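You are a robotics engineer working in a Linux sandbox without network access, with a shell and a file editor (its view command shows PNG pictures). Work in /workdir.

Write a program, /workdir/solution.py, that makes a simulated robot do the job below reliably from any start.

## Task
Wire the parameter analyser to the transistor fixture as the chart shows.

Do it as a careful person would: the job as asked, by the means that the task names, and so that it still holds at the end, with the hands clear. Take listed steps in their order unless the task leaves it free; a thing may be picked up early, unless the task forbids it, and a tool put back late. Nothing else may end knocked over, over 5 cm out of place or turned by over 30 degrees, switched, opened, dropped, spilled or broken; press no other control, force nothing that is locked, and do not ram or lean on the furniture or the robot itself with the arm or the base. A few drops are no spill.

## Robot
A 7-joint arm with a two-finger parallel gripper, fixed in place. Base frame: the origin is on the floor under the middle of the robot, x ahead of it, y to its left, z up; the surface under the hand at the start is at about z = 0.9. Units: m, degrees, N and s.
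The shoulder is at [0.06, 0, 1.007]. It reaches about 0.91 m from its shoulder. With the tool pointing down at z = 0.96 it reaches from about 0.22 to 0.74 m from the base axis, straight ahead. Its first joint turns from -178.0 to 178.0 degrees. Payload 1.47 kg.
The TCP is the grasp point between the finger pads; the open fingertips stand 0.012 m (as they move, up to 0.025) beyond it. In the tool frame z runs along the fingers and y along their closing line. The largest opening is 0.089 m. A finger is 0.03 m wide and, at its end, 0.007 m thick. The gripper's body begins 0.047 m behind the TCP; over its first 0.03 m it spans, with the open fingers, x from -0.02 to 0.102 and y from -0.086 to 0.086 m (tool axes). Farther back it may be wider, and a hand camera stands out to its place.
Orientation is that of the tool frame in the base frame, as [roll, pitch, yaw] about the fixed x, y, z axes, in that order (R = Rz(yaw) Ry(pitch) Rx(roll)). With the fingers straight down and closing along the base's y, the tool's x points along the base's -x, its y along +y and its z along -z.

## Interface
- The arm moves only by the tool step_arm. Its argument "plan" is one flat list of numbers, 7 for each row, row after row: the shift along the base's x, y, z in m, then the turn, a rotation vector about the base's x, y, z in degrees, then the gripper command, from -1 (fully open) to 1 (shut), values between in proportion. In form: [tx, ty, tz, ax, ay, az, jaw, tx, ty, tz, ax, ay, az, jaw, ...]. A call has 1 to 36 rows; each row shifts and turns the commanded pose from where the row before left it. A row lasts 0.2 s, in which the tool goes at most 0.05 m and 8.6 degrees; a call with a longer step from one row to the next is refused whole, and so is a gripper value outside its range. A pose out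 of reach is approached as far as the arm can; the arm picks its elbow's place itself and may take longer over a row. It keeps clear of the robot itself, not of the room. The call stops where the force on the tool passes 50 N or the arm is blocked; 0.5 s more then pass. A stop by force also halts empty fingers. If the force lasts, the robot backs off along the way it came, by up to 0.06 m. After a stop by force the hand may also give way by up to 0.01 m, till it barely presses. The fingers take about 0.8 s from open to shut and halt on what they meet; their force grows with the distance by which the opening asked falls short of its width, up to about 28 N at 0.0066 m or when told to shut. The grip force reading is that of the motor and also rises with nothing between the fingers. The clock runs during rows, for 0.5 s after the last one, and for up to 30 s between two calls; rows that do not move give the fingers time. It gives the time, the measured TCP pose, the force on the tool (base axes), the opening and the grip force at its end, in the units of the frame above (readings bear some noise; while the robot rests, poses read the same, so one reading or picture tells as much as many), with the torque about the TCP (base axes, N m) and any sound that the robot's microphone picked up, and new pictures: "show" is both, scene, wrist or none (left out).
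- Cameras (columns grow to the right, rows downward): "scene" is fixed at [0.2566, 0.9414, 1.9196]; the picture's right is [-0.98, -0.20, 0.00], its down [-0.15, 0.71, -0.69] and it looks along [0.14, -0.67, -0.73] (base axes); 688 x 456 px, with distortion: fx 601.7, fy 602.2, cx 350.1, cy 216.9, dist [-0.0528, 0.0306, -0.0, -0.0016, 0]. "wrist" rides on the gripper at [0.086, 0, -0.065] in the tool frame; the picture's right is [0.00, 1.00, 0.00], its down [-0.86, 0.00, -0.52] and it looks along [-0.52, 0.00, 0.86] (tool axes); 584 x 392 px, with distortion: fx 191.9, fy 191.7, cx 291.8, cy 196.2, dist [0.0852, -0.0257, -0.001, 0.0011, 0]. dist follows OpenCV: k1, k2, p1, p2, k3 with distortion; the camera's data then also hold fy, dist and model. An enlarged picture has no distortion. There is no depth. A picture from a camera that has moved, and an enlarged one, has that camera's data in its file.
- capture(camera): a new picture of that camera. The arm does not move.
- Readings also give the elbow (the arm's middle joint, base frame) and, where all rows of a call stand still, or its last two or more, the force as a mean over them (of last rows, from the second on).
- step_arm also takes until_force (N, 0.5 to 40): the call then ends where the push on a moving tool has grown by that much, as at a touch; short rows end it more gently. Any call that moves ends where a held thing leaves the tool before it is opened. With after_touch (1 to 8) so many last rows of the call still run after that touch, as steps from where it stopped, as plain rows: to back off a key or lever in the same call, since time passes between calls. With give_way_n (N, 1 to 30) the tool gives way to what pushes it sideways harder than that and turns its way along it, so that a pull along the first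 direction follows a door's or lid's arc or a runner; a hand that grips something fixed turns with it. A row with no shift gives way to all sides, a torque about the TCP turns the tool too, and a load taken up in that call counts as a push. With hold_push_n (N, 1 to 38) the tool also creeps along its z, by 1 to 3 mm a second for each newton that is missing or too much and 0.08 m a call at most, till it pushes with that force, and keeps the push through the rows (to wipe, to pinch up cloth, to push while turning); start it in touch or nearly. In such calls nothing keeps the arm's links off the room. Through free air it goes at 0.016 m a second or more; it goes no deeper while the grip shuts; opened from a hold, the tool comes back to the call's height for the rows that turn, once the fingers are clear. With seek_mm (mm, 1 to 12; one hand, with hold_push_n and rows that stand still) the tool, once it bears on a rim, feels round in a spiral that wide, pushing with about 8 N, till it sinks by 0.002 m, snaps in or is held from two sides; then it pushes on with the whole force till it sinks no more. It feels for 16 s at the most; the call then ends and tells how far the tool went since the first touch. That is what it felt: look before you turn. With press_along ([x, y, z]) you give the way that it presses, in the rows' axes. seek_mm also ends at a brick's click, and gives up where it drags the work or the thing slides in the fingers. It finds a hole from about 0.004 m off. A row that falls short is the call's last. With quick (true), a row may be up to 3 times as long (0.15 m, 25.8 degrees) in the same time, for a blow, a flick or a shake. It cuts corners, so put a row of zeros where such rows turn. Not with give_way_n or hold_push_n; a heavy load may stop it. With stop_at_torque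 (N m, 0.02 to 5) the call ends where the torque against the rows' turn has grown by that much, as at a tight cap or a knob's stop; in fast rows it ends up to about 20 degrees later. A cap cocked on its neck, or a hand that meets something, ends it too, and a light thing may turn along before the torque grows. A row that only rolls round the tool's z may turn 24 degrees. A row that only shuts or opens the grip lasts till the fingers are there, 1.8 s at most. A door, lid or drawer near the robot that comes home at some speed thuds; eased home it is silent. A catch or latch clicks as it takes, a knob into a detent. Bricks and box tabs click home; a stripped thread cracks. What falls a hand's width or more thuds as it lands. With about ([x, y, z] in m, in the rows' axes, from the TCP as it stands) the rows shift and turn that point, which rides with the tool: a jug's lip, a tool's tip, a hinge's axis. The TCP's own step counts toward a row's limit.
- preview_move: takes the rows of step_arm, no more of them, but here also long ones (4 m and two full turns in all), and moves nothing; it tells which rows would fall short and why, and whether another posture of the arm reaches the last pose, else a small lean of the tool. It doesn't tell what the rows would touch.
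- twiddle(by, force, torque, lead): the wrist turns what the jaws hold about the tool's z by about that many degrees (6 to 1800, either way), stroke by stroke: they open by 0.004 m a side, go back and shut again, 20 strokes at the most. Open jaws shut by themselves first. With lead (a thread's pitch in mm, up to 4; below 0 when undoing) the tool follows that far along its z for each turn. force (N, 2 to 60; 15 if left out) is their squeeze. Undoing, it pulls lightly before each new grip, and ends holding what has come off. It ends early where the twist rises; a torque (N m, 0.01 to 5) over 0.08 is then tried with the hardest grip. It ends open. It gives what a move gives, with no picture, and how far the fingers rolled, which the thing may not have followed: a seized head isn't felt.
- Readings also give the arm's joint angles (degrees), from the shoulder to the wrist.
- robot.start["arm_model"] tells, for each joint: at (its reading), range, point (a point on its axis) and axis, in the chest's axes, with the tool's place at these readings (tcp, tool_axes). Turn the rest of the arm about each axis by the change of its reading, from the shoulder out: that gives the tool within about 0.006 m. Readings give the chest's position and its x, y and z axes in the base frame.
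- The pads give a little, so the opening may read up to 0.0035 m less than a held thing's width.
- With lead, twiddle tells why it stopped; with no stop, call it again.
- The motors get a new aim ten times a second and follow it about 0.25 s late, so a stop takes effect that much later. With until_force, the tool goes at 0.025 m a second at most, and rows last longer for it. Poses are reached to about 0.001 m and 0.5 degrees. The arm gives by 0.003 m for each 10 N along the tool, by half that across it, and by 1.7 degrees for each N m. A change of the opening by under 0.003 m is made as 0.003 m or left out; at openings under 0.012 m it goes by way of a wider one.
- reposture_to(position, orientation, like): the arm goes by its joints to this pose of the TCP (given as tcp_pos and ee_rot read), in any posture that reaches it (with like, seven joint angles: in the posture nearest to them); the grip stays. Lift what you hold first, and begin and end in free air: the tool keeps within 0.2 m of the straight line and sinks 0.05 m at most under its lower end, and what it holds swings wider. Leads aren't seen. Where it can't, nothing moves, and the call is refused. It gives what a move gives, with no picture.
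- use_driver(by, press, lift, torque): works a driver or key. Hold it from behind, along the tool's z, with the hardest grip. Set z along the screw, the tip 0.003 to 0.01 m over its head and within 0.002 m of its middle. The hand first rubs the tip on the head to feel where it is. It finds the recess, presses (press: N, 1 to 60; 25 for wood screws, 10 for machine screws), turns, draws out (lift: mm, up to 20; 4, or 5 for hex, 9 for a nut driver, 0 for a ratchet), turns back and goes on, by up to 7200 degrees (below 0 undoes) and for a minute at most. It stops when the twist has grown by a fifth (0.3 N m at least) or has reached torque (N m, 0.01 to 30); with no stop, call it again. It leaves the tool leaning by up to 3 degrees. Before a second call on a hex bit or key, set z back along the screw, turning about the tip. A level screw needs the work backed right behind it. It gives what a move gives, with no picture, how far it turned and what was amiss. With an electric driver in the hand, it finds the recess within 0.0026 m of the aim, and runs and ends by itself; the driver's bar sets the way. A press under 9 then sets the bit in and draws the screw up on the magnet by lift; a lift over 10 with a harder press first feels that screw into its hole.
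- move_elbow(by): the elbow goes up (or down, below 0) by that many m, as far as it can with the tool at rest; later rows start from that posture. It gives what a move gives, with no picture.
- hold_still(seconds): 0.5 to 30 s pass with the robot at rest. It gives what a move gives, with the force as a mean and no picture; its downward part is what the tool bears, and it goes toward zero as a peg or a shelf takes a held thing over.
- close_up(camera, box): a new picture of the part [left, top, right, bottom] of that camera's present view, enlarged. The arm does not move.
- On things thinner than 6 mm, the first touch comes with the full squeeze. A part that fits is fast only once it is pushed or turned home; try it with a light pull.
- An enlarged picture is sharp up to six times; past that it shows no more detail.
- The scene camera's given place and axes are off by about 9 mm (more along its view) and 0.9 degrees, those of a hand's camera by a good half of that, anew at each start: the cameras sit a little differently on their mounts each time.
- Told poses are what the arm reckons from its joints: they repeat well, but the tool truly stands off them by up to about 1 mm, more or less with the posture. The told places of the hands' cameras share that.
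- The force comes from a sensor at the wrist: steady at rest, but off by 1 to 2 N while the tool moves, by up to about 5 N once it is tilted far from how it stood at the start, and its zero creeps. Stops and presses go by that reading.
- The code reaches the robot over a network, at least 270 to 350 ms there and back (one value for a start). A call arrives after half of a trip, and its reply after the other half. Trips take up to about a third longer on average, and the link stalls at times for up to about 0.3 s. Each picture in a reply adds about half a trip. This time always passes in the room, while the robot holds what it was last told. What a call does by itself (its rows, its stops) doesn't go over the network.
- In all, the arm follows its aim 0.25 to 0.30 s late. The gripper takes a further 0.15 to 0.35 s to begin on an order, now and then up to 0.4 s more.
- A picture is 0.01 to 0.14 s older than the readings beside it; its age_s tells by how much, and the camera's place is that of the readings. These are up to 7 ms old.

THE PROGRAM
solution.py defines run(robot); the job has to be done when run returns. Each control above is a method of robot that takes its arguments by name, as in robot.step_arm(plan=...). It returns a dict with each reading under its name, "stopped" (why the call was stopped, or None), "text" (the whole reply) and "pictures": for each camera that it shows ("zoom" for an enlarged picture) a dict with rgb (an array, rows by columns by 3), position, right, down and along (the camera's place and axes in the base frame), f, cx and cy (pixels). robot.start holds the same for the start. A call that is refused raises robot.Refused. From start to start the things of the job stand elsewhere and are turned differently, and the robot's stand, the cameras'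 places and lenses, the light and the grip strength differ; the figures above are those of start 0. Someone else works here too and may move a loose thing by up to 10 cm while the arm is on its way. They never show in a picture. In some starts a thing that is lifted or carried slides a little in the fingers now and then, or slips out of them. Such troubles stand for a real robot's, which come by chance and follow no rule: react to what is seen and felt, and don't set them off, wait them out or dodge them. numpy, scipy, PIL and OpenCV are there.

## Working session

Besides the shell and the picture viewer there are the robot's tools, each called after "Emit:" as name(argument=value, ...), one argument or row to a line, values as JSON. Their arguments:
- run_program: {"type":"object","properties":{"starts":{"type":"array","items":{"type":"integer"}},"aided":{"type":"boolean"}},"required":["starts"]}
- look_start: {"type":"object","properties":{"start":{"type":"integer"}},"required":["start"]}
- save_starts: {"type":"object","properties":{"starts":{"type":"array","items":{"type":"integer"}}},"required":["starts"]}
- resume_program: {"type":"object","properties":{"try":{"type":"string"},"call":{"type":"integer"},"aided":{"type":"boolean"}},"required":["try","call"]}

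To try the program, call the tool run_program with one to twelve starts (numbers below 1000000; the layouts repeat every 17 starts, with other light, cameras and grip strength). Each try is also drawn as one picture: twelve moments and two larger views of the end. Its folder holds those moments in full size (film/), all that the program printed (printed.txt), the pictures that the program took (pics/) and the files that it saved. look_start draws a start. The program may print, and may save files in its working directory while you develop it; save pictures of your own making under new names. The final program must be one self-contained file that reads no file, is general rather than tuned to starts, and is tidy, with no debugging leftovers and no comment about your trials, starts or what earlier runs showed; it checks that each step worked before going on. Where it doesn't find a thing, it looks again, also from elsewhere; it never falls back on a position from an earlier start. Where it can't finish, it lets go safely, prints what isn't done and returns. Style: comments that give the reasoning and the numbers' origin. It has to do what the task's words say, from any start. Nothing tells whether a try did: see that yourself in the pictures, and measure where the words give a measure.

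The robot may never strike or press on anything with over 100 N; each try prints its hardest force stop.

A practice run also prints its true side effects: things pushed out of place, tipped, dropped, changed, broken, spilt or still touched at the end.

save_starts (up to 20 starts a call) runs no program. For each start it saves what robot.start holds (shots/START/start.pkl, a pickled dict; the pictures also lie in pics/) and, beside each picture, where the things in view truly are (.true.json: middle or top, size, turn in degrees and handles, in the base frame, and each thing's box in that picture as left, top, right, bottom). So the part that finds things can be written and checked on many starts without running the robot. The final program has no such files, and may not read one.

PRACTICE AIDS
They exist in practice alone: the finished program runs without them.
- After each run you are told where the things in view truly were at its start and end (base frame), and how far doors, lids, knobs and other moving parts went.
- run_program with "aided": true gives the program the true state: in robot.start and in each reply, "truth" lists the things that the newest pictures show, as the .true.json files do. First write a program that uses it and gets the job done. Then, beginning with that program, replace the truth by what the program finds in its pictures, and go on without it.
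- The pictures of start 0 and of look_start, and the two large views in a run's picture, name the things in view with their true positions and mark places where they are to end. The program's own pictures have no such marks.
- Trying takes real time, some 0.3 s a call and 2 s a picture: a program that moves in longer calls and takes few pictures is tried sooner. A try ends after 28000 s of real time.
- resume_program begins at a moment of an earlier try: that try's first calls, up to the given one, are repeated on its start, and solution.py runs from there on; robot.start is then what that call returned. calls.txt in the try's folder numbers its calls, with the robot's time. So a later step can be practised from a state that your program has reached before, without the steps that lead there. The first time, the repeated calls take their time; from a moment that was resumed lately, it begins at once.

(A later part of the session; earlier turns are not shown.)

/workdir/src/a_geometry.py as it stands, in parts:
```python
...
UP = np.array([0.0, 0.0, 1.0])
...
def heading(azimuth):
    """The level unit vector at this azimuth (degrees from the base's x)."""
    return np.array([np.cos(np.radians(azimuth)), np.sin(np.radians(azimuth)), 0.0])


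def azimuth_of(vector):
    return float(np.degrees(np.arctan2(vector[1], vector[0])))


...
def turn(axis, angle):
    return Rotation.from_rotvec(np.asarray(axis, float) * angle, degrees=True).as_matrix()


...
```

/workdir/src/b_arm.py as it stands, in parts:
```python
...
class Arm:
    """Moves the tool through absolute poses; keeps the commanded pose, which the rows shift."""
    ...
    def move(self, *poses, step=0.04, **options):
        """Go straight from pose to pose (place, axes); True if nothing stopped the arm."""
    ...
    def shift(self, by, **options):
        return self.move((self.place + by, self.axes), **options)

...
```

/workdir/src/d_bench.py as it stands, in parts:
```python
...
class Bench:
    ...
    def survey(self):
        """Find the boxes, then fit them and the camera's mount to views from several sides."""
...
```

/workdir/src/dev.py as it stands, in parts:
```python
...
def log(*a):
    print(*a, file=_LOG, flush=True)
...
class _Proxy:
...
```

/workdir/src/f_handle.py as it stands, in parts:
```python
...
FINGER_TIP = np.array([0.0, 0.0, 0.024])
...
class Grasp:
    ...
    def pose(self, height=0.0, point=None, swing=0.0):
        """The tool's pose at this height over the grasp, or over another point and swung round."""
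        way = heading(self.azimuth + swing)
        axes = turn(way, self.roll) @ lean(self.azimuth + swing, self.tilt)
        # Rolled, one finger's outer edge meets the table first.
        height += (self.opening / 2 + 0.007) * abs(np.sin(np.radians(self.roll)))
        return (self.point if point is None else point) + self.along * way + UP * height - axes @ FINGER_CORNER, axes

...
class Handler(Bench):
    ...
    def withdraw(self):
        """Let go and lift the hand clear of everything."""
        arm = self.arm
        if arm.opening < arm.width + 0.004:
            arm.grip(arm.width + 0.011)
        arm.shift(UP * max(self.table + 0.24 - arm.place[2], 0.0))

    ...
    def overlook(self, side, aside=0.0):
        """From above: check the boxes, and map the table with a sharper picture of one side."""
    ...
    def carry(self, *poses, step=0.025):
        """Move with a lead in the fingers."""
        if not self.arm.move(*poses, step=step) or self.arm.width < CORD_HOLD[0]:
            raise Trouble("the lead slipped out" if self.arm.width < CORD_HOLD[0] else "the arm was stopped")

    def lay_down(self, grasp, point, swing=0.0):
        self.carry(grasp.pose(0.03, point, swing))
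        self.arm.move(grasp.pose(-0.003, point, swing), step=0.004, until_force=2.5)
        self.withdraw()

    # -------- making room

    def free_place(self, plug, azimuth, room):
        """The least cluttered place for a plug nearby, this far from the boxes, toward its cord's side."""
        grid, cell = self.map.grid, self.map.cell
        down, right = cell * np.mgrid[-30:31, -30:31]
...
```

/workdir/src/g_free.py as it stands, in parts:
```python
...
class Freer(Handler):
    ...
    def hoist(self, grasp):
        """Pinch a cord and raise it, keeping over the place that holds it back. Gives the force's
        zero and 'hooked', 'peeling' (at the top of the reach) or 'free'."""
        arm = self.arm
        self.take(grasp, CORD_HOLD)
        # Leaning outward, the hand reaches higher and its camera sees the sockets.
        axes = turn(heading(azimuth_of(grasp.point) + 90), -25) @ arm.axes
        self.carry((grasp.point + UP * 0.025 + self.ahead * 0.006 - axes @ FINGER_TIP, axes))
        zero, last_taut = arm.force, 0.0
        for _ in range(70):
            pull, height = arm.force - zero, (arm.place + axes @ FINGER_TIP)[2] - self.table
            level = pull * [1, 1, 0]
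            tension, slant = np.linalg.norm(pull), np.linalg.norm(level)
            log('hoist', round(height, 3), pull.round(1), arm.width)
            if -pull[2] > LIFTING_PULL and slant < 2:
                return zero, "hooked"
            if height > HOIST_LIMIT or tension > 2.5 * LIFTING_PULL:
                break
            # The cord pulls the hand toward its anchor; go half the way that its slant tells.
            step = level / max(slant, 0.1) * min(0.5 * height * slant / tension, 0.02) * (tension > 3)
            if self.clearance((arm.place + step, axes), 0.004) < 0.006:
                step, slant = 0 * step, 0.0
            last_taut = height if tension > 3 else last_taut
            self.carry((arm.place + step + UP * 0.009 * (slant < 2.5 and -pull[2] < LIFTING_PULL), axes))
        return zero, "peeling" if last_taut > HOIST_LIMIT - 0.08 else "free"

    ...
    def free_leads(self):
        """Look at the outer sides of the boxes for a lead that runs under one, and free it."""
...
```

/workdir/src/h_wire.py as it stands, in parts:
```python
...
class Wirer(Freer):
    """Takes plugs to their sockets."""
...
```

```bash
cd /workdir && cat src/dev.py e_main.py e_free.py e_res.py dv.py mk.sh; for s in 0 10 11 14; do echo == $s; cat runs/022_start$s/log.txt | cut -c1-260 | tail -40; done
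```

```text
# ---- dev only
_LOG = open('log.txt', 'w')
def log(*a):
    print(*a, file=_LOG, flush=True)
_CALLS = [0]
class _Proxy:
    def __init__(s, robot): s.r = robot; s.start = robot.start; s.Refused = robot.Refused
    def __getattr__(s, name):
        f = getattr(s.r, name)
        def call(**kw):
            _CALLS[0] += 1
            try: r = f(**kw)
            except s.r.Refused as e:
                log('   .', _CALLS[0], name, 'REFUSED', e); raise
            if 'tcp_pos' in r and name not in ('capture', 'close_up'):
                extra=[l for l in r['text'].split('\n') if l.split(':')[0] not in ('t','tcp_pos','ee_rot','wrist_force','moment','gripper_width','grip_force','joint angles','elbow','chest position','chest axes','mean force') and 'joints allow' not in l and not l.startswith('stopped') and 'picture' not in l]
                log('   .', _CALLS[0], name[:4], r['t'], r['tcp_pos'], 'F', r['wrist_force'], 'w', r['gripper_width'], 'q', [int(v) for v in r['joint angles']], (r['stopped'] or '')[:60], *extra, '[pic]' if r.get('pictures') else '')
            else: log('   .', _CALLS[0], name, kw.get('camera'))
            return r
        return call
np.set_printoptions(precision=4, suppress=True, linewidth=200)
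def scene_zoom(w, point, half=150):
    v = View(w.arm.robot.start['pictures']['scene']); u = v.project(point); H, W = v.rgb.shape[:2]; hv = half * H / W
    x = np.clip(u[0], half, W - half); y = np.clip(u[1], hv, H - hv)
    w.arm.robot.close_up(camera='scene', box=[int(x - half), int(y - hv), int(x + half), int(y + hv)])
def run(robot):
    w=Wirer(Arm(_Proxy(robot))); w.survey()
    ends=[]
    for k,(c,f) in enumerate(zip(('red','orange','blue','green','yellow','black','white'),(3,1,4,2,6,7,5))):
        ends+=[(c,w.boxes[0],k),(c,w.boxes[1],f-1)]
    w.wire(ends)
    w.overlook(1)
    for b in w.boxes:
        w.face(b.point(0,0),w.azimuth,35,0.33); w.arm.look_at(b.corners())
    w.go_over()
    log('RESULT',[len(b.plugged) for b in w.boxes])
def run(robot):
    w=Wirer(Arm(_Proxy(robot))); w.survey()
    old=w.boxes[1].pose.copy()
    w.free_leads()
    log('moved',w.boxes[1].pose-old)
    w.overlook(-1)
import re,ast
def restore(robot,name):
    t=open('/workdir/runs/'+name+'/log.txt').read()
    import pickle
    st=pickle.load(open('/workdir/shots/0/start.pkl','rb'))
    p=_Proxy(robot); p.start=dict(robot.start)
    for k in ('arm_model',): p.start.setdefault(k,st[k])
    if 'wrist' not in (p.start.get('pictures') or {}): p.start['pictures']=dict(wrist=robot.capture(camera='wrist')['pictures']['wrist'],scene=robot.capture(camera='scene')['pictures']['scene'])
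    w=Worker(Arm(p)); w.arm.mount=np.array(ast.literal_eval(re.search(r'mount (\[.*\])',t).group(1)))
    m=re.search(r'boxes (\[\[.*\]\]) table (\S+) az (\S+)',t); b=ast.literal_eval(m.group(1)); w.table=float(m.group(2)); w.azimuth=float(m.group(3))
    w.boxes=[Box('analyser',.07,b[0]),Box('fixture',.055,b[1])]
    log('mount',w.arm.mount.tolist()); log('boxes',[x.pose.tolist() for x in w.boxes],'table',w.table,'az',w.azimuth)
    return w
import json, glob, os, sys, pickle, numpy as np, cv2
from PIL import Image
src=''.join(open(f).read() for f in sorted(glob.glob('/workdir/src/[a-z]_*.py')))
def log(*a): pass
exec(compile(src,'sol','exec'))
np.set_printoptions(precision=4, suppress=True, linewidth=200)
def rundir(run): return glob.glob(f'/workdir/runs/{int(run):03d}_*')[0]
def loadpic(f):
    d=json.load(open(f[:-4]+'.json')); d={k:(np.array(v) if isinstance(v,list) else v) for k,v in d.items()}
    d['rgb']=np.array(Image.open(f).convert('RGB')); return d
def pics(run,pat='*'): return sorted(glob.glob(rundir(run)+f'/pics/{pat}.png'),key=lambda f:int(os.path.basename(f).split('_')[0]))
def pic(run,n): return loadpic([f for f in pics(run,f'{n:03d}_*') if 'scene' not in f or n>0][0])
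def show(ims,cols=1,scale=1,name='a'):
    ims=[np.clip(i,0,255).astype(np.uint8) for i in ims]; ims=[np.dstack([i]*3) if i.ndim==2 else i for i in ims]
    if scale!=1: ims=[cv2.resize(i,None,fx=scale,fy=scale,interpolation=cv2.INTER_AREA if scale<1 else cv2.INTER_CUBIC) for i in ims]
    h=max(i.shape[0] for i in ims)+2; w=max(i.shape[1] for i in ims)+2; rows=-(-len(ims)//cols)
    M=np.zeros((rows*h,cols*w,3),np.uint8)
    for k,i in enumerate(ims): M[k//cols*h:k//cols*h+i.shape[0],k%cols*w:k%cols*w+i.shape[1]]=i
    Image.fromarray(M).save(f'/workdir/v/{name}.png'); print('saved',M.shape)
import re,ast
def survey012(s):
    d=glob.glob(f'/workdir/runs/012_start{s}')[0]; t=open(d+'/printed.txt').read()
    mount=np.array(ast.literal_eval(re.search(r'mount (\[.*\])',t).group(1))); b=ast.literal_eval(re.search(r'boxes (\[\[.*\]\])',t).group(1))
    boxes=[Box('analyser',.07,b[0]),Box('fixture',.055,b[1])]
    fs=sorted(glob.glob(d+'/pics/*.png'))
    return mount,boxes,[View(loadpic(f),mount) for f in fs[2:]]
def truth(s):
    out={}
    for cam in ('scene','wrist'):
        for t in json.load(open(f'/workdir/shots/{s}/pics/000_{cam}.true.json'))['things']:
            if 'plug' in t['name']: out[(t['name'].split()[0],tuple(t['centre']))]=(t['name'].split()[0],np.array(t['centre']),t['yaw']+90)
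    return list(out.values())
def rd(run,s): return f'/workdir/runs/{run:03d}_start{s}'
def allpics(run,s): return sorted(glob.glob(rd(run,s)+'/pics/*.png'),key=lambda f:(int(os.path.basename(f).split('_')[0]),f))
def index(run,s):
    "per-plug sections of log.txt: (title, lines, picture files)"
    fs=[f for f in allpics(run,s) if not os.path.basename(f).startswith('000')]
    calls=[l.split() for l in open(rd(run,s)+'/calls.txt')]; T={int(c[0]):float(c[1]) for c in calls if c and c[0].isdigit()}
    secs=[['survey',[],[]]]; k=0
    for l in open(rd(run,s)+'/log.txt'):
        if l.startswith('====='): secs.append([l.strip()[6:],[],[]])
        secs[-1][1].append(l.rstrip().replace('np.float64','').replace('array',''))
        if l.startswith('   .') and (' capture ' in l or ' close_up ' in l or l.rstrip().endswith('[pic]')) and k<len(fs): secs[-1][2].append(fs[k]); k+=1
    return secs
def getmount(run,s):
    t=open(rd(run,s)+'/log.txt').read(); return np.array(ast.literal_eval(re.search(r'mount (\[.*\])',t).group(1)))
#!/bin/sh
# usage: mk.sh [experiment.py]  (dev build) ; mk.sh final
cd /workdir
if [ "$1" = final ]; then cat src/[a-z]_*.py > solution.py; else cat src/[a-z]_*.py src/dev.py $1 > solution.py; fi
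python3 -m py_compile solution.py && wc -l solution.py
== 0
   . 45 step 96.2 [0.4296, -0.1479, 1.1406] F [0.1, -0.2, -0.5] w 0.024 q [-17, -26, 1, 118, -11, 74, 75]  
   . 46 repo 98.7 [0.3804, -0.0002, 1.2605] F [0.2, -0.1, -0.4] w 0.024 q [0, -45, 0, 117, 0, 77, 0]  
   . 47 step 100.4 [0.3801, -0.0016, 1.2602] F [-0.2, -0.2, -0.2] w 0.012 q [0, -45, 0, 117, 0, 77, 0]  
   . 48 capture wrist
   . 49 close_up wrist
rough [(array([0.501 , 0.2387, 0.9073]), np.float64(98.3), 0.94)]
strain 0.0
   . 50 repo 105.3 [0.4264, -0.0405, 1.2603] F [0.0, -0.3, -0.2] w 0.012 q [-3, 0, -22, 72, 30, 123, -110]  
   . 51 step 108.0 [0.5061, 0.1993, 1.0184] F [0.2, -0.2, 0.6] w 0.012 q [11, 0, -1, 113, 33, 69, -100]  
   . 52 close_up wrist
close [(array([0.5009, 0.2359, 0.9088]), np.float64(98.3), 0.95)]
others [('orange', array([0.4526, 0.2129, 0.9088]), np.float64(95.3), 0.68)]
relocate to [0.4255 0.1939 0.9008] swing -3.4999999999962483 failures 0
take [0.5009 0.2359 0.9008] az 98 tilt 30 roll 0 open 0.019
   . 53 step 111.9 [0.501, 0.227, 0.9512] F [0.1, 0.4, -0.2] w 0.0192 q [14, 3, 1, 119, 35, 58, -102]  
   . 54 step 114.7 [0.5023, 0.2265, 0.9292] F [-0.1, -0.3, 1.0] w 0.0192 q [14, 5, 1, 121, 36, 55, -104] stopped in row 10: the force on the tool changed by as much  
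landed 0.1
   . 55 step 116.6 [0.5014, 0.2261, 0.9294] F [-0.1, 0.2, 0.8] w 0.0192 q [14, 5, 1, 121, 36, 55, -104]  
   . 56 step 118.3 [0.5014, 0.2261, 0.9294] F [0.2, -0.2, -0.1] w 0.0128 q [14, 5, 1, 121, 36, 55, -104]  [pic]
width 0.0128
   . 57 step 121.0 [0.4868, 0.2187, 0.9545] F [0.2, 0.1, -0.5] w 0.0128 q [13, 0, 1, 123, 35, 58, -102]  
   . 58 step 122.5 [0.4253, 0.1849, 0.9592] F [0.1, 0.1, -0.3] w 0.0128 q [12, -14, 0, 137, 36, 57, -102]  
   . 59 step 125.3 [0.4255, 0.1852, 0.9293] F [0.2, -0.2, 0.4] w 0.0128 q [13, -11, 0, 139, 38, 53, -105] stopped in row 9: the force on the tool changed by as much a 
   . 60 step 126.8 [0.4255, 0.1851, 0.9293] F [0.5, -0.3, 0.0] w 0.024 q [13, -11, 0, 139, 38, 53, -105]  
   . 61 step 128.9 [0.4247, 0.1848, 1.1398] F [0.0, 0.2, 0.0] w 0.024 q [11, -18, -1, 112, 29, 83, -87]  
   . 62 repo 131.7 [0.3805, -0.0012, 1.2606] F [0.0, -0.3, 0.3] w 0.024 q [0, -45, 0, 116, 0, 77, 0]  
strain 0.05
   . 63 repo 133.1 [0.3802, -0.0008, 1.2606] F [-0.3, -0.3, -0.1] w 0.024 q [16, -46, -7, 116, -10, 78, 9]  
   . 64 step 135.2 [0.4554, -0.0116, 1.0499] F [-0.1, 0.1, -0.2] w 0.024 q [15, -40, -15, 149, -16, 40, 10]  
   . 65 close_up wrist
cord grasp [0.4901 0.0233 0.9008] 143.98077 cost 0.05219893889081275 40
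take [0.4901 0.0233 0.9008] az 144 tilt 0 roll 0 open 0.013
   . 66 step 140.9 [0.4905, 0.0226, 0.9467] F [0.0, 0.0, 0.3] w 0.0128 q [77, -18, -69, 126, -18, 62, -125]  
   . 67 step 143.6 [0.4899, 0.0233, 0.9253] F [-0.2, -0.1, 0.4] w 0.0128 q [79, -16, -72, 128, -17, 57, -126] stopped in row 9: the force on the tool changed by as much a 
landed 0.5
   . 68 step 144.7 [0.4902, 0.0227, 0.9262] F [0.1, 0.0, -0.1] w 0.0128 q [79, -16, -72, 128, -17, 58, -127]  
   . 69 step 146.1 [0.4903, 0.0227, 0.9263] F [0.1, 0.0, -0.3] w 0.0032 q [79, -16, -72, 128, -17, 58, -127]  [pic]
width 0.0032
   . 70 step 148.0 [0.4865, 0.022, 0.9477] F [0.0, 0.1, -0.5] w 0.0032 q [53, -32, -50, 148, -45, 35, -108]  
hoist 0.025 [0. 0. 0.] 0.0032
== 10
landed 0.4
   . 39 step 89.5 [0.5403, 0.2627, 0.9286] F [1.9, 0.7, -0.4] w 0.0215 q [20, 47, 42, 72, -61, 112, 142]  
   . 40 step 91.2 [0.5403, 0.2626, 0.9287] F [1.9, 0.8, -0.5] w 0.0132 q [20, 47, 42, 72, -61, 112, 142]  [pic]
width 0.0132
   . 41 step 93.4 [0.5, 0.2397, 0.9516] F [1.4, 0.7, -0.7] w 0.0132 q [14, 37, 45, 84, -55, 111, 145]  
   . 42 step 95.9 [0.346, 0.1487, 0.9564] F [0.9, 0.8, -0.3] w 0.0 q [-3, -1, 55, 126, -31, 94, 145] stopped in row 8: the held thing left the tool; the commande 
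TROUBLE the lead slipped out
   . 43 step 97.6 [0.3459, 0.1486, 0.9563] F [1.5, 0.4, -0.1] w 0.0109 q [-3, -1, 55, 126, -31, 94, 145]  
   . 44 step 100.2 [0.3459, 0.149, 1.1396] F [1.6, 0.5, -0.2] w 0.0109 q [-3, -11, 51, 104, -30, 114, 124]  
===== free yellow
   . 45 repo 103.9 [0.3802, 0.0032, 1.2587] F [1.0, -0.1, -0.3] w 0.0109 q [0, -45, 0, 117, 0, 77, 0]  
   . 46 step 105.0 [0.3804, 0.0033, 1.2598] F [0.9, -0.3, -0.6] w 0.0109 q [0, -45, 0, 117, 0, 77, 0]  
   . 47 capture wrist
   . 48 close_up wrist
   . 49 repo 111.1 [0.3803, 0.0032, 1.2589] F [1.0, -0.5, -0.5] w 0.0109 q [0, -45, 0, 117, 0, 77, 0]  
   . 50 step 112.2 [0.3803, 0.0033, 1.2599] F [1.0, -0.5, -0.3] w 0.0109 q [0, -45, 0, 117, 0, 77, 0]  
   . 51 capture wrist
   . 52 close_up wrist
rough [(array([0.3954, 0.1486, 0.9066]), np.float64(129.0), 0.91), (array([ 0.5675, -0.602 ,  0.9066]), np.float64(-88.0), 0.69), (array([ 0.6564, -0.4035,  0.9066]), np.float64(103.5), 0.58), (array([ 0.5669, -0.5283,  0.9066]), np.float64(110.5), 0.57)]
strain 0.0
   . 53 repo 117.7 [0.4448, -0.0277, 1.2591] F [-0.1, -0.2, -1.0] w 0.0109 q [-13, 20, -8, 40, 29, 143, -131]  
   . 54 step 120.2 [0.4212, 0.1177, 1.0177] F [0.2, -0.4, -0.1] w 0.0109 q [1, -5, 0, 116, 24, 89, -131]  
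   . 55 close_up wrist
close [(array([0.395 , 0.1464, 0.9081]), np.float64(129.0), 0.95)]
others [('orange', array([0.4414, 0.2213, 0.9081]), np.float64(90.5), 0.72)]
   . 56 repo 126.2 [0.3804, 0.003, 1.2593] F [1.3, -0.4, 0.3] w 0.0109 q [0, -45, 0, 117, 0, 77, 0]  
strain 0.05
   . 57 repo 127.6 [0.3806, 0.0032, 1.2588] F [1.0, -0.5, -0.4] w 0.0109 q [17, -46, -7, 117, -10, 78, 9]  
   . 58 step 130.5 [0.4413, 0.0001, 1.0508] F [0.6, -0.3, -0.4] w 0.0109 q [15, -44, -13, 150, -16, 41, 11]  
   . 59 close_up wrist
cord grasp [0.5177 0.0585 0.9001] 146.3565 cost 0.08299631992631472 40
take [0.5177 0.0585 0.9001] az 146 tilt 0 roll 0 open 0.013
   . 60 step 136.2 [0.5173, 0.0586, 0.948] F [0.1, -0.8, -0.8] w 0.0139 q [82, -2, -74, 120, -2, 59, -137]  
   . 61 step 139.1 [0.5178, 0.0591, 0.9257] F [0.2, -0.6, -0.1] w 0.0139 q [80, 3, -73, 123, 3, 55, -142] stopped in row 10: the force on the tool changed by as much  
landed 1.6
   . 62 step 140.2 [0.5177, 0.0593, 0.9257] F [0.1, -0.5, -0.6] w 0.0139 q [80, 3, -73, 123, 3, 55, -142]  
   . 63 step 141.9 [0.5176, 0.0594, 0.9266] F [0.1, -0.1, -0.9] w 0.0033 q [80, 2, -74, 123, 3, 56, -141]  [pic]
width 0.0033
   . 64 step 143.8 [0.5147, 0.0567, 0.9467] F [4.6, -3.1, -3.4] w 0.0033 q [59, -24, -53, 144, -39, 30, -110]  
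hoist 0.025 [0. 0. 0.] 0.0033
== 11
   . 45 step 99.6 [0.464, -0.3228, 1.1396] F [0.8, -0.1, -0.7] w 0.024 q [-17, -6, -10, 103, -28, 67, 64]  
   . 46 repo 102.0 [0.3797, 0.0057, 1.2602] F [-0.6, -0.9, -0.2] w 0.024 q [0, -45, 0, 117, 0, 77, 0]  
   . 47 step 103.6 [0.381, 0.0062, 1.2593] F [-0.7, -0.8, -0.4] w 0.012 q [1, -45, 0, 117, 0, 77, 0]  
   . 48 capture wrist
   . 49 close_up wrist
rough [(array([0.5977, 0.2751, 0.9067]), np.float64(92.4), 0.8), (array([ 0.6689, -0.388 ,  0.9067]), np.float64(-82.1), 0.74), (array([ 0.8129, -0.4634,  0.9067]), np.float64(2.4), 0.71), (array([ 0.5796, -0.5453,  0.9067]), np.float64(112.4), 0.71)]
strain 0.0
   . 50 repo 108.8 [0.4214, -0.0328, 1.26] F [-2.1, -0.4, -0.1] w 0.012 q [-1, -6, -22, 78, 29, 118, -103]  
   . 51 step 112.0 [0.5992, 0.2358, 1.0169] F [-2.1, -0.5, -0.4] w 0.012 q [14, 16, -1, 93, 33, 68, -92]  
   . 52 close_up wrist
close [(array([0.5973, 0.2742, 0.9082]), np.float64(95.4), 0.91)]
others [('white', array([0.5251, 0.2845, 0.9082]), np.float64(97.9), 0.94)]
relocate to [0.4533 0.2038 0.9002] swing 0.0 failures 0
take [0.5973 0.2742 0.9002] az 295 tilt 50 roll 10 open 0.03
   . 53 step 120.1 [0.5862, 0.2887, 0.9513] F [0.9, -0.8, -0.6] w 0.03 q [45, 32, 0, 84, -50, 81, 131]  
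   . 54 step 122.9 [0.5858, 0.2891, 0.9305] F [1.1, -0.5, 0.1] w 0.03 q [45, 34, 0, 85, -50, 80, 133] stopped in row 9: the force on the tool changed by as much a 
landed -0.1
   . 55 step 124.1 [0.5858, 0.2893, 0.9315] F [1.1, -0.5, -0.7] w 0.03 q [45, 34, 0, 85, -50, 80, 133]  
   . 56 step 125.8 [0.5859, 0.2893, 0.9325] F [1.2, -0.4, 1.8] w 0.0132 q [45, 34, 0, 85, -50, 80, 133]  [pic]
width 0.0132
   . 57 step 127.9 [0.5558, 0.2752, 0.9553] F [1.2, -0.2, -0.9] w 0.0132 q [46, 26, 1, 92, -50, 81, 134]  
   . 58 step 130.0 [0.4419, 0.2163, 0.9605] F [3.7, -2.6, -1.2] w 0.0132 q [48, 5, 3, 121, -48, 80, 142]  
   . 59 step 132.8 [0.4417, 0.2179, 0.9326] F [2.9, -2.4, 0.1] w 0.0132 q [48, 7, 4, 122, -49, 77, 145] stopped in row 9: the force on the tool changed by as much a 
   . 60 step 134.4 [0.4413, 0.2187, 0.9324] F [1.1, -0.6, -0.6] w 0.024 q [48, 7, 4, 122, -48, 77, 145]  
   . 61 step 136.6 [0.4406, 0.2186, 1.1403] F [1.2, -0.6, -0.9] w 0.024 q [48, -1, 6, 101, -46, 99, 124]  
   . 62 repo 140.1 [0.38, 0.0062, 1.2597] F [-0.2, -0.6, -0.4] w 0.024 q [1, -45, 0, 116, 0, 77, 0]  
strain 0.05
   . 63 repo 141.5 [0.38, 0.0057, 1.2599] F [-0.4, -0.6, -0.4] w 0.024 q [18, -46, -7, 116, -10, 78, 9]  
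   . 64 step 143.8 [0.494, 0.0541, 1.0494] F [-0.3, -0.4, -0.4] w 0.024 q [16, -29, -7, 143, -13, 36, 16]  
   . 65 close_up wrist
cord grasp [0.5611 0.0907 0.9002] 139.61545 cost 0.05953813947533678 40
take [0.5611 0.0907 0.9002] az 140 tilt 0 roll 0 open 0.013
   . 66 step 149.4 [0.5625, 0.0892, 0.9464] F [-0.2, -0.5, -0.2] w 0.0132 q [50, 11, -43, 109, 9, 62, -135]  
   . 67 step 152.3 [0.5613, 0.0906, 0.9251] F [-0.5, -0.1, 0.3] w 0.0132 q [49, 13, -42, 111, 10, 58, -136] stopped in row 10: the force on the tool changed by as much  
landed 0.9
   . 68 step 153.4 [0.5616, 0.0904, 0.9261] F [-0.2, 0.0, -0.1] w 0.0132 q [49, 12, -42, 111, 10, 58, -136]  
   . 69 step 155.2 [0.5616, 0.0905, 0.9262] F [-0.5, 0.1, -0.1] w 0.0028 q [49, 12, -42, 111, 10, 59, -136]  [pic]
width 0.0028
   . 70 step 157.1 [0.5588, 0.088, 0.9459] F [-0.5, -1.2, 0.0] w 0.0028 q [51, -7, -41, 136, -11, 24, -121]  
hoist 0.025 [0. 0. 0.] 0.0028
== 14
   . 45 step 95.9 [0.4636, -0.2558, 1.1404] F [-0.1, -0.3, 0.1] w 0.0239 q [-15, -9, -3, 105, -29, 75, 76]  
   . 46 repo 98.5 [0.3805, 0.0001, 1.2603] F [-0.2, 0.4, -0.1] w 0.0239 q [0, -45, 0, 117, 0, 77, 0]  
   . 47 step 100.1 [0.3798, 0.0, 1.2593] F [0.3, 0.3, 0.0] w 0.012 q [0, -45, 0, 117, 0, 77, 0]  
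   . 48 capture wrist
   . 49 close_up wrist
rough [(array([0.5977, 0.3149, 0.9067]), np.float64(97.0), 0.79), (array([ 0.5824, -0.5521,  0.9067]), np.float64(113.0), 0.69), (array([ 0.8065, -0.4694,  0.9067]), np.float64(3.0), 0.68), (array([ 0.6403, -0.4707,  0.9067]), np.float64(-148.5), 0.68)]
strain 0.0
   . 50 repo 105.2 [0.4248, -0.0398, 1.2595] F [-0.3, 0.0, 0.6] w 0.012 q [-3, -2, -22, 73, 30, 122, -109]  
   . 51 step 108.2 [0.604, 0.2764, 1.0187] F [-0.3, -0.1, 0.9] w 0.012 q [16, 21, 0, 86, 32, 70, -91]  
   . 52 close_up wrist
close [(array([0.5975, 0.3139, 0.9082]), np.float64(98.5), 0.95)]
others [('orange', array([0.5199, 0.2824, 0.9082]), np.float64(88.5), 0.66), ('white', array([0.5546, 0.357 , 0.9082]), np.float64(94.0), 0.8)]
relocate to [0.4565 0.2355 0.9002] swing -3.5000000000034674 failures 0
take [0.5975 0.3139 0.9002] az 288 tilt 50 roll 0 open 0.026
   . 53 step 116.6 [0.5917, 0.3332, 0.9498] F [0.0, -0.3, 0.2] w 0.026 q [56, 58, -21, 43, -27, 100, 113]  
   . 54 step 119.6 [0.5924, 0.3325, 0.9272] F [0.3, -0.3, 0.2] w 0.026 q [57, 58, -21, 47, -27, 97, 114] stopped in row 10: the force on the tool changed by as much  
landed 0.0
   . 55 step 120.7 [0.5925, 0.3325, 0.9272] F [0.4, 0.1, -0.2] w 0.026 q [57, 58, -21, 47, -27, 97, 114]  
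   . 56 step 122.1 [0.5927, 0.3328, 0.9277] F [0.3, -0.2, -0.1] w 0.0132 q [57, 58, -21, 46, -27, 98, 114]  [pic]
width 0.0132
   . 57 step 124.2 [0.5633, 0.3165, 0.9519] F [0.1, 0.4, -0.1] w 0.0132 q [60, 47, -21, 62, -28, 95, 118]  
   . 58 step 126.2 [0.4554, 0.2482, 0.9557] F [9.3, -5.9, -2.2] w 0.0137 q [70, 21, -21, 100, -32, 90, 132]  
   . 59 step 129.0 [0.4549, 0.248, 0.9284] F [2.6, -1.4, -0.2] w 0.0137 q [69, 23, -21, 102, -32, 86, 133] stopped in row 9: the force on the tool changed by as much a 
   . 60 step 130.4 [0.4544, 0.2501, 0.9284] F [0.4, -0.2, -0.4] w 0.0244 q [69, 24, -21, 101, -32, 87, 134]  
   . 61 step 132.5 [0.4542, 0.2495, 1.1404] F [0.0, -0.3, 0.2] w 0.0244 q [70, 18, -21, 76, -37, 112, 116]  
   . 62 repo 135.8 [0.3805, -0.0001, 1.2598] F [0.1, 0.3, -0.1] w 0.0244 q [0, -45, 0, 116, 0, 77, 0]  
strain 0.05
   . 63 repo 137.3 [0.3802, -0.0005, 1.2602] F [0.0, 0.4, 0.0] w 0.0244 q [17, -46, -7, 116, -10, 78, 9]  
   . 64 step 139.5 [0.4983, 0.0575, 1.0493] F [0.1, 0.2, 0.5] w 0.0244 q [15, -28, -6, 142, -13, 36, 18]  
   . 65 close_up wrist
cord grasp [0.5661 0.1381 0.9002] 143.45018 cost 0.13320982939142012 36
take [0.5661 0.1381 0.9002] az 143 tilt 0 roll 0 open 0.013
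   . 66 step 145.2 [0.5651, 0.1395, 0.9457] F [0.0, 0.5, 0.3] w 0.0132 q [45, 13, -32, 106, 8, 62, -134]  
   . 67 step 147.8 [0.565, 0.1392, 0.928] F [-0.6, -0.4, 1.5] w 0.0132 q [47, 14, -35, 108, 9, 60, -135] stopped in row 9: the force on the tool changed by as much a 
landed 3.8
   . 68 step 148.8 [0.5649, 0.1392, 0.9281] F [-0.5, -0.2, 0.8] w 0.0132 q [47, 14, -35, 108, 9, 60, -135]  
   . 69 step 150.5 [0.5649, 0.1392, 0.9282] F [-0.6, -0.2, 0.5] w 0.0027 q [47, 14, -35, 108, 9, 60, -135]  [pic]
width 0.0027
   . 70 step 152.3 [0.5622, 0.136, 0.9471] F [-0.6, 1.0, -0.1] w 0.0027 q [50, -3, -35, 133, -5, 24, -124]  
hoist 0.025 [0. 0. 0.] 0.0027
```

```bash
cd /workdir && python3 - <<'E'
import re
p='src/g_free.py'; t=open(p).read()
t=t.replace('''        axes = turn(heading(azimuth_of(grasp.point) + 90), -25) @ arm.axes
        self.carry((grasp.point + UP * 0.025 + self.ahead * 0.006 - axes @ FINGER_TIP, axes))
        zero, last_taut = arm.force, 0.0
''','''        axes = turn(heading(azimuth_of(grasp.point) + 90), -25) @ arm.axes
        zero, last_taut = arm.force, 0.0
        self.carry((grasp.point + UP * 0.025 + self.ahead * 0.006 - axes @ FINGER_TIP, axes))
''')
t=t.replace("min(0.5 * height * slant / tension, 0.02) * (tension > 3)","min(0.5 * height * slant / max(tension, 3), 0.02) * (tension > 3)")
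open(p,'w').write(t)
p='src/f_handle.py'; t=open(p).read()
t=t.replace('''    def lay_down(self, grasp, point, swing=0.0):
        self.carry(grasp.pose(0.03, point, swing))
        self.arm.move(grasp.pose(-0.003, point, swing), step=0.004, until_force=2.5)
        self.withdraw()
''','''    def lay_down(self, grasp, point, swing=0.0):
        """Set the held lead down at a point, or short of it where its cord comes taut."""
        arm = self.arm
        over, down = grasp.pose(0.03, point, swing), grasp.pose(-0.003, point, swing)
        if not arm.move(over, step=0.005, until_force=6):
            log('taut', arm.force)
            arm.shift((arm.place - over[0]) / max(np.linalg.norm(arm.place - over[0]), 0.01) * [0.01, 0.01, 0])
        arm.shift(UP * (down[0] - arm.place)[2], step=0.004, until_force=2.5)
        self.withdraw()
''')
open(p,'w').write(t)
E
cat > e_free.py <<'E'
import traceback
def run(robot):
    w=Wirer(Arm(_Proxy(robot))); w.survey()
    old=w.boxes[1].pose.copy()
    try:
        w.free_leads()
        log('moved',w.boxes[1].pose-old)
        w.overlook(-1)
    except Exception: log(traceback.format_exc())
E
./mk.sh e_free.py
```

```text
1448 solution.py
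```

Emit:
run_program(
  starts=[0,10,11,14],
)

```text
start 0: the program ran to its end; ended at 574 s after 320 calls; force stops 0; side effects: none; picture: runs/023_start0/film.png
truly, at the start (base frame, m): red lead middle [0.335, -0.083, 0.902]; red plug middle [0.328, 0.249, 0.906], turned 1.0 degrees; red plug middle [0.341, -0.415, 0.906], turned -179.0 degrees; orange lead middle [0.477, -0.117, 0.902]; orange plug middle [0.453, 0.214, 0.906], turned 4.0 degrees; orange plug middle [0.498, -0.448, 0.906], turned -176.0 degrees; blue lead middle [0.288, -0.068, 0.902]; blue plug middle [0.29, 0.265, 0.906], turned -1.0 degrees; blue plug middle [0.283, -0.399, 0.906], turned 179.0 degrees; green lead middle [0.396, 0.073, 0.903]; green plug middle [0.355, 0.392, 0.906], turned -11.0 degrees; green plug middle [0.422, -0.252, 0.906], turned -174.0 degrees; yellow lead middle [0.56, 0.053, 0.903]; yellow plug middle [0.582, 0.384, 0.906], turned -3.0 degrees; yellow plug middle [0.546, -0.276, 0.906], turned -178.0 degrees; black lead middle [0.384, -0.002, 0.902]
truly, at the end (base frame, m): red lead middle [0.332, -0.083, 0.902]; red plug middle [0.328, 0.249, 0.906], turned 1.0 degrees; red plug middle [0.341, -0.416, 0.906], turned -180.0 degrees; orange lead middle [0.48, -0.117, 0.902]; orange plug middle [0.453, 0.214, 0.906], turned 4.0 degrees; orange plug middle [0.498, -0.448, 0.906], turned -176.0 degrees; blue lead middle [0.288, -0.068, 0.902]; blue plug middle [0.29, 0.265, 0.906], turned -1.0 degrees; blue plug middle [0.283, -0.399, 0.906], turned 179.0 degrees; green lead middle [0.369, -0.02, 0.906]; green plug middle [0.365, 0.302, 0.906], turned 5.0 degrees; green plug middle [0.439, -0.279, 0.911], turned -88.0 degrees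; yellow lead middle [0.569, 0.052, 0.902]; yellow plug middle [0.582, 0.384, 0.906], turned -3.0 degrees; yellow plug middle [0.559, -0.279, 0.906], turned 174.0 degrees; black lead middle [0.383, -0.002, 0.902]

start 10: the program ran to its end; ended at 864 s after 495 calls; force stops 0; side effects: none; picture: runs/023_start10/film.png
truly, at the start (base frame, m): red lead middle [0.317, 0.044, 0.903]; red plug middle [0.28, 0.374, 0.906], turned 6.0 degrees; red plug middle [0.351, -0.286, 0.906], turned -176.0 degrees; orange lead middle [0.435, -0.097, 0.902]; orange plug middle [0.441, 0.234, 0.906], turned -1.0 degrees; orange plug middle [0.425, -0.429, 0.906], turned 179.0 degrees; blue lead middle [0.331, -0.005, 0.902]; blue plug middle [0.342, 0.315, 0.906], turned 4.0 degrees; blue plug middle [0.307, -0.322, 0.906], turned -172.0 degrees; green lead middle [0.408, 0.008, 0.903]; green plug middle [0.406, 0.339, 0.906], turned 2.0 degrees; green plug middle [0.373, -0.322, 0.907], turned 168.0 degrees; yellow lead middle [0.597, -0.082, 0.902]; yellow plug middle [0.541, 0.245, 0.906], turned 10.0 degrees; yellow plug middle [0.656, -0.409, 0.907], turned -170.0 degrees; black lead middle [0.384, -0.097, 0.902]
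truly, at the end (base frame, m): red lead middle [0.317, 0.044, 0.903]; red plug middle [0.28, 0.374, 0.906], turned 6.0 degrees; red plug middle [0.351, -0.286, 0.906], turned -175.0 degrees; orange lead middle [0.393, -0.054, 0.909]; orange plug middle [0.441, 0.238, 0.906], turned -4.0 degrees; orange plug middle [0.418, -0.15, 0.906], turned -26.0 degrees; blue lead middle [0.331, -0.005, 0.902]; blue plug middle [0.342, 0.315, 0.906], turned 4.0 degrees; blue plug middle [0.307, -0.322, 0.906], turned -172.0 degrees; green lead middle [0.405, 0.009, 0.903]; green plug middle [0.406, 0.339, 0.906], turned 2.0 degrees; green plug middle [0.367, -0.319, 0.906], turned 175.0 degrees; yellow lead middle [0.502, -0.132, 0.906]; yellow plug middle [0.388, -0.012, 0.91], turned 1.0 degrees; yellow plug middle [0.637, -0.382, 0.908], turned -166.0 degrees; black lead middle [0.382, -0.097, 0.902]

start 11: the program ran to its end; ended at 993 s after 550 calls; force stops 0; side effects: none; picture: runs/023_start11/film.png
truly, at the start (base frame, m): red lead middle [0.374, 0.103, 0.902]; red plug middle [0.386, 0.435, 0.906], turned -2.0 degrees; red plug middle [0.362, -0.229, 0.906], turned 178.0 degrees; orange lead middle [0.499, -0.032, 0.902]; orange plug middle [0.494, 0.298, 0.906], turned -7.0 degrees; orange plug middle [0.503, -0.363, 0.906], turned -179.0 degrees; blue lead middle [0.332, 0.026, 0.902]; blue plug middle [0.329, 0.358, 0.906], turned 0.0 degrees; blue plug middle [0.332, -0.306, 0.906], turned -180.0 degrees; green lead middle [0.489, 0.058, 0.904]; green plug middle [0.477, 0.387, 0.906], turned -1.0 degrees; green plug middle [0.477, -0.269, 0.906], turned 180.0 degrees; yellow lead middle [0.631, -0.056, 0.902]; yellow plug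 middle [0.597, 0.274, 0.906], turned 6.0 degrees; yellow plug middle [0.668, -0.386, 0.906], turned -174.0 degrees; black lead middle [0.481, 0.111, 0.904]
truly, at the end (base frame, m): red lead middle [0.374, 0.103, 0.902]; red plug middle [0.386, 0.435, 0.906], turned -2.0 degrees; red plug middle [0.364, -0.229, 0.906], turned 178.0 degrees; orange lead middle [0.487, 0.056, 0.907]; orange plug middle [0.494, 0.303, 0.906], turned -6.0 degrees; orange plug middle [0.496, -0.006, 0.909], turned -83.0 degrees; blue lead middle [0.332, 0.026, 0.902]; blue plug middle [0.329, 0.358, 0.906], turned 0.0 degrees; blue plug middle [0.332, -0.306, 0.906], turned -180.0 degrees; green lead middle [0.516, 0.119, 0.905]; green plug middle [0.475, 0.398, 0.906], turned -14.0 degrees; green plug middle [0.404, -0.088, 0.909], turned 150.0 degrees; yellow lead middle [0.312, -0.23, 0.877]; yellow plug middle [0.432, -0.267, 0.912], turned 48.0 degrees; yellow plug middle [0.402, -0.252, 0.908], turned -170.0 degrees; black lead middle [0.498, 0.135, 0.904]

start 14: the program ran to its end; ended at 950 s after 497 calls; force stops 0; side effects: none; picture: runs/023_start14/film.png
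truly, at the start (base frame, m): red lead middle [0.38, 0.038, 0.902]; red plug middle [0.385, 0.371, 0.906], turned -1.0 degrees; red plug middle [0.376, -0.293, 0.906], turned 179.0 degrees; orange lead middle [0.501, -0.05, 0.902]; orange plug middle [0.517, 0.281, 0.906], turned -4.0 degrees; orange plug middle [0.483, -0.382, 0.906], turned 177.0 degrees; blue lead middle [0.347, -0.003, 0.902]; blue plug middle [0.346, 0.329, 0.906], turned 0.0 degrees; blue plug middle [0.344, -0.335, 0.906], turned 180.0 degrees; green lead middle [0.487, 0.116, 0.902]; green plug middle [0.521, 0.446, 0.906], turned -4.0 degrees; green plug middle [0.453, -0.214, 0.906], turned 174.0 degrees; yellow lead middle [0.65, -0.013, 0.902]; yellow plug middle [0.596, 0.314, 0.906], turned 10.0 degrees; yellow plug middle [0.706, -0.341, 0.908], turned -171.0 degrees; black lead middle [0.464, 0.043, 0.902]
truly, at the end (base frame, m): red lead middle [0.38, 0.038, 0.902]; red plug middle [0.385, 0.371, 0.906], turned -1.0 degrees; red plug middle [0.376, -0.293, 0.906], turned 179.0 degrees; orange lead middle [0.507, 0.025, 0.909]; orange plug middle [0.5, 0.292, 0.909], turned -159.0 degrees; orange plug middle [0.441, 0.003, 0.906], turned 176.0 degrees; blue lead middle [0.347, -0.003, 0.902]; blue plug middle [0.346, 0.329, 0.906], turned 0.0 degrees; blue plug middle [0.344, -0.335, 0.906], turned 180.0 degrees; green lead middle [0.5, 0.126, 0.905]; green plug middle [0.521, 0.447, 0.906], turned -6.0 degrees; green plug middle [0.588, -0.1, 0.919], turned -90.0 degrees; yellow lead middle [0.612, -0.061, 0.91]; yellow plug middle [0.496, 0.138, 0.908], turned 138.0 degrees; yellow plug middle [0.706, -0.341, 0.908], turned -171.0 degrees; black lead middle [0.464, 0.04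, 0.902]
```

```bash
cd /workdir && cat > lg.py <<'E'
import sys,re
run,s=int(sys.argv[1]),sys.argv[2]
a=int(sys.argv[3]) if len(sys.argv)>3 else 0; b=int(sys.argv[4]) if len(sys.argv)>4 else 10**9
skip=sys.argv[5].split(',') if len(sys.argv)>5 else []
n=0; last=None; rep=[]
for l in open(f'/workdir/runs/{run:03d}_start{s}/log.txt'):
    l=l.rstrip().replace('np.float64','').replace('array','')
    if l.startswith('   .'):
        n=int(l.split()[1])
        if 'calls' in skip and a<=n<=b: print(l[:170])
        continue
    if a<=n<=b and l.split()[0] not in skip and l.split()[0] not in ('strain','mount'):
        print(n,re.sub(r'(\d\.\d{3})\d+',r'\1',re.sub(r' +',' ',l))[:200])
E
python3 lg.py 23 0 0 999 rough,others,close,landed,width
```

```text
17 boxes [[0.624, 0.129, 0.971, -0.020, -0.000], [0.624, -0.209, 0.956, -0.034, 0.000]] table 0.900 az -0.145
21 beside [('yellow', ([-0.042, 0.253]), (86.9), 0.67)]
25 beside [('white', ([ 0.001, -0.198]), (-77.1), 0.66)]
25 ===== free white
36 relocate to [ 0.435 -0.152 0.900] swing 0.0 failures 0
36 take [ 0.544 -0.275 0.900] az -89 tilt 15 roll 10 open 0.022
52 relocate to [0.425 0.193 0.900] swing -3.499 failures 0
52 take [0.501 0.236 0.900] az 98 tilt 30 roll 0 open 0.019
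65 cord grasp [0.494 0.016 0.900] 142.851 cost 0.042 44
65 take [0.494 0.016 0.900] az 143 tilt 0 roll 0 open 0.013
70 hoist 0.025 [-0.1 0.1 0. ] 0.003
71 hoist 0.034 [-0.3 0. 0.1] 0.003
72 hoist 0.043 [ 0.6 -1.2 -0.5] 0.003
73 hoist 0.052 [ 1.4 -3.1 -1.5] 0.003
74 hoist 0.052 [ 0.4 -0.1 0. ] 0.003
75 hoist 0.061 [-0.3 0.6 0.2] 0.003
76 hoist 0.07 [-0.6 0. 0. ] 0.003
77 hoist 0.079 [-0.3 0.1 -0.2] 0.003
78 hoist 0.088 [ 0.8 -2.2 -2.7] 0.003
79 hoist 0.097 [-0.5 0.3 0.4] 0.003
80 hoist 0.106 [ 0. -0.8 -0.9] 0.003
81 hoist 0.115 [ 1. -2. -2.9] 0.003
82 hoist 0.124 [-0.2 0.4 0. ] 0.003
83 hoist 0.133 [ 0.5 -1.2 -2.7] 0.003
84 hoist 0.142 [ 0.8 -2.7 -5.3] 0.003
85 hoist 0.142 [-0.1 0.5 0. ] 0.003
86 hoist 0.151 [ 0.2 -0.5 -2.5] 0.003
87 hoist 0.16 [ 1. -2.6 -5.9] 0.003
88 hoist 0.16 [-0.4 0.3 -0.1] 0.003
89 hoist 0.169 [ 0.9 -1.4 -5.8] 0.003
90 hoist 0.178 [-0.1 -0.9 -5.7] 0.003
91 hoist 0.187 [ 0. -0.7 -4.6] 0.003
92 hoist 0.196 [ 0.2 -0.1 -4.3] 0.003
93 hoist 0.205 [ 0.3 -1.4 -8.2] 0.003
94 hoist 0.214 [ 0.1 -0.6 -7.4] 0.003
95 hoist 0.223 [ 0. -0.8 -5.9] 0.003
96 hoist 0.232 [-0.6 -0.3 -5.8] 0.003
97 hoist 0.241 [ 0.8 -0.2 -5.4] 0.003
98 hoist 0.25 [-0.4 -0.5 -5.5] 0.003
99 hoist 0.259 [ 0.6 -0.6 -5.5] 0.003
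100 hoist 0.268 [-0.1 -0.5 -8.3] 0.003
101 hoist 0.277 [-0.3 -0.4 -8.3] 0.003
102 hoist 0.286 [-0.5 -0.4 -8.2] 0.003
102 state peeling [-0.064 -0.005 0.229]
110 cord grasp [ 0.515 -0.236 0.900] 11.079 cost 0.049 46
110 take [ 0.515 -0.236 0.900] az 11 tilt 0 roll 0 open 0.013
115 hoist 0.025 [ 3.8 -1.8 -4. ] 0.002
116 hoist 0.025 [-1. 0.5 -0.1] 0.002
117 hoist 0.034 [ 3.1 -1. -4.4] 0.002
118 hoist 0.034 [-0.7 0. -0.2] 0.002
119 hoist 0.043 [ 2.8 -1.6 -7.5] 0.002
120 hoist 0.043 [-0.1 0. -3.2] 0.002
121 hoist 0.052 [ 1.1 -0.5 -7. ] 0.002
122 hoist 0.061 [ 0.5 -1.7 -9.4] 0.002
123 hoist 0.07 [-0.1 -0.7 -7.7] 0.002
124 hoist 0.079 [-0.8 -1.1 -9.3] 0.002
125 hoist 0.088 [-0.6 -0.3 -9.4] 0.002
126 hoist 0.097 [ 0.2 -0.4 -11.1] 0.002
127 hoist 0.106 [ 0.6 -0.1 -14.8] 0.002
127 state hooked [-0.079 -0.056 0.046]
136 measured fixture [ 0.621 -0.207 0.956 -1.33 -0.001] 0.924
155 take [ 0.418 -0.254 0.900] az -80 tilt 50 roll 0 open 0.022
167 prop green [-0.079 -0.038 -0.047] -7.315
171 cord grasp [ 0.437 -0.321 0.900] 63.459 cost 0.030 26
171 take [ 0.437 -0.321 0.900] az 63 tilt 0 roll 0 open 0.013
176 hoist 0.025 [-0.9 -0.2 0. ] 0.002
177 hoist 0.034 [-0.3 -0.3 -0.2] 0.002
178 hoist 0.043 [-0.3 -0.3 0.2] 0.002
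179 hoist 0.052 [-0.2 -0.2 0.3] 0.002
180 hoist 0.061 [-0.1 -0.2 0.3] 0.002
181 hoist 0.07 [ 0.3 -0.3 0.2] 0.002
182 hoist 0.079 [-0.3 -0.2 -0.1] 0.002
183 hoist 0.088 [ 0. -0.2 -0.1] 0.002
184 hoist 0.097 [-0.1 -0.2 -0.2] 0.002
185 hoist 0.106 [-0.1 -0.2 0. ] 0.002
186 hoist 0.115 [ 0.5 -0.4 -0.4] 0.002
187 hoist 0.124 [ 0.6 -0.2 -0.4] 0.002
188 hoist 0.133 [ 1.7 0. -2.5] 0.002
189 hoist 0.142 [-0.1 -0.1 -0.3] 0.002
190 hoist 0.151 [ 2.2 0.3 -3.9] 0.002
191 hoist 0.16 [ 1.5 0.1 -4.4] 0.002
192 hoist 0.169 [ 1.5 0.2 -5.9] 0.002
193 hoist 0.178 [ 0.9 0.1 -4.6] 0.002
194 hoist 0.187 [ 0.9 0.1 -11. ] 0.002
195 hoist 0.196 [ 0.5 0. -10.7] 0.002
196 hoist 0.205 [ 0.8 0.1 -14.2] 0.002
197 swing edge 8.8 to go 30.9 [ 0.8 0.1 -14.2] [ 0.625 -0.207 0.961 -1.248 -0.000] 0.002
199 swing edge 15.6 to go 33.7 [ 0.6 -0.3 -13.6] [ 0.628 -0.207 0.965 -1.256 -0.000] 0.002
201 swing edge 16.5 to go 34.2 [ 1.2 -0.4 -13.8] [ 0.628 -0.208 0.965 -1.312 0.000] 0.002
203 swing edge 13.9 to go 32.8 [ 1.8 -0.5 -13.5] [ 0.627 -0.207 0.964 -1.315 0.000] 0.002
205 swing edge 17.2 to go 34.7 [ 2.5 -0.6 -13.6] [ 0.629 -0.208 0.966 -1.326 -0.001] 0.002
214 cord grasp [ 0.466 -0.216 0.900] -31.925 cost 0.021 118
214 take [ 0.466 -0.216 0.900] az -32 tilt 0 roll 0 open 0.013
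219 prop out -0.02 [-0.3 0. 0. ]
220 prop out -0.01 [ 0.3 0.3 -0.2]
221 prop out -0.0 [ 0.4 0.2 -0.5]
222 prop out 0.01 [ 0.2 -0.6 -0.2]
223 prop out 0.02 [ 0.4 0.2 -0.3]
224 prop out 0.03 [ 0.4 0.4 -0.4]
225 prop out 0.04 [ 0.4 0.1 -0.4]
226 prop out 0.05 [ 0.4 0.1 -0.4]
227 prop out 0.06 [ 0.2 0.3 -0.2]
228 prop out 0.07 [ 0.5 0.3 -0.5]
236 measured fixture [ 0.621 -0.208 0.955 -1.246 -0.000] 0.939
238 measured fixture [ 0.621 -0.208 0.955 -1.244 -0.001] 0.983
238 TROUBLE the fixture was lost from sight
240 ===== free white
251 relocate to [ 0.432 -0.209 0.900] swing 2.500 failures 0
257 TROUBLE there is no room to pinch the yellow cord
259 ===== free white
270 relocate to [ 0.432 -0.206 0.900] swing 2.499 failures 1
276 TROUBLE there is no room to pinch the yellow cord
278 ===== free white
289 relocate to [ 0.432 -0.211 0.900] swing 0.999 failures 2
295 TROUBLE there is no room to pinch the yellow cord
297 ===== free white
308 relocate to [ 0.432 -0.206 0.900] swing 0.999 failures 3
314 TROUBLE there is no room to pinch the yellow cord
316 moved [-0.003 0.001 -0.000 -1.209 -0.001]
```

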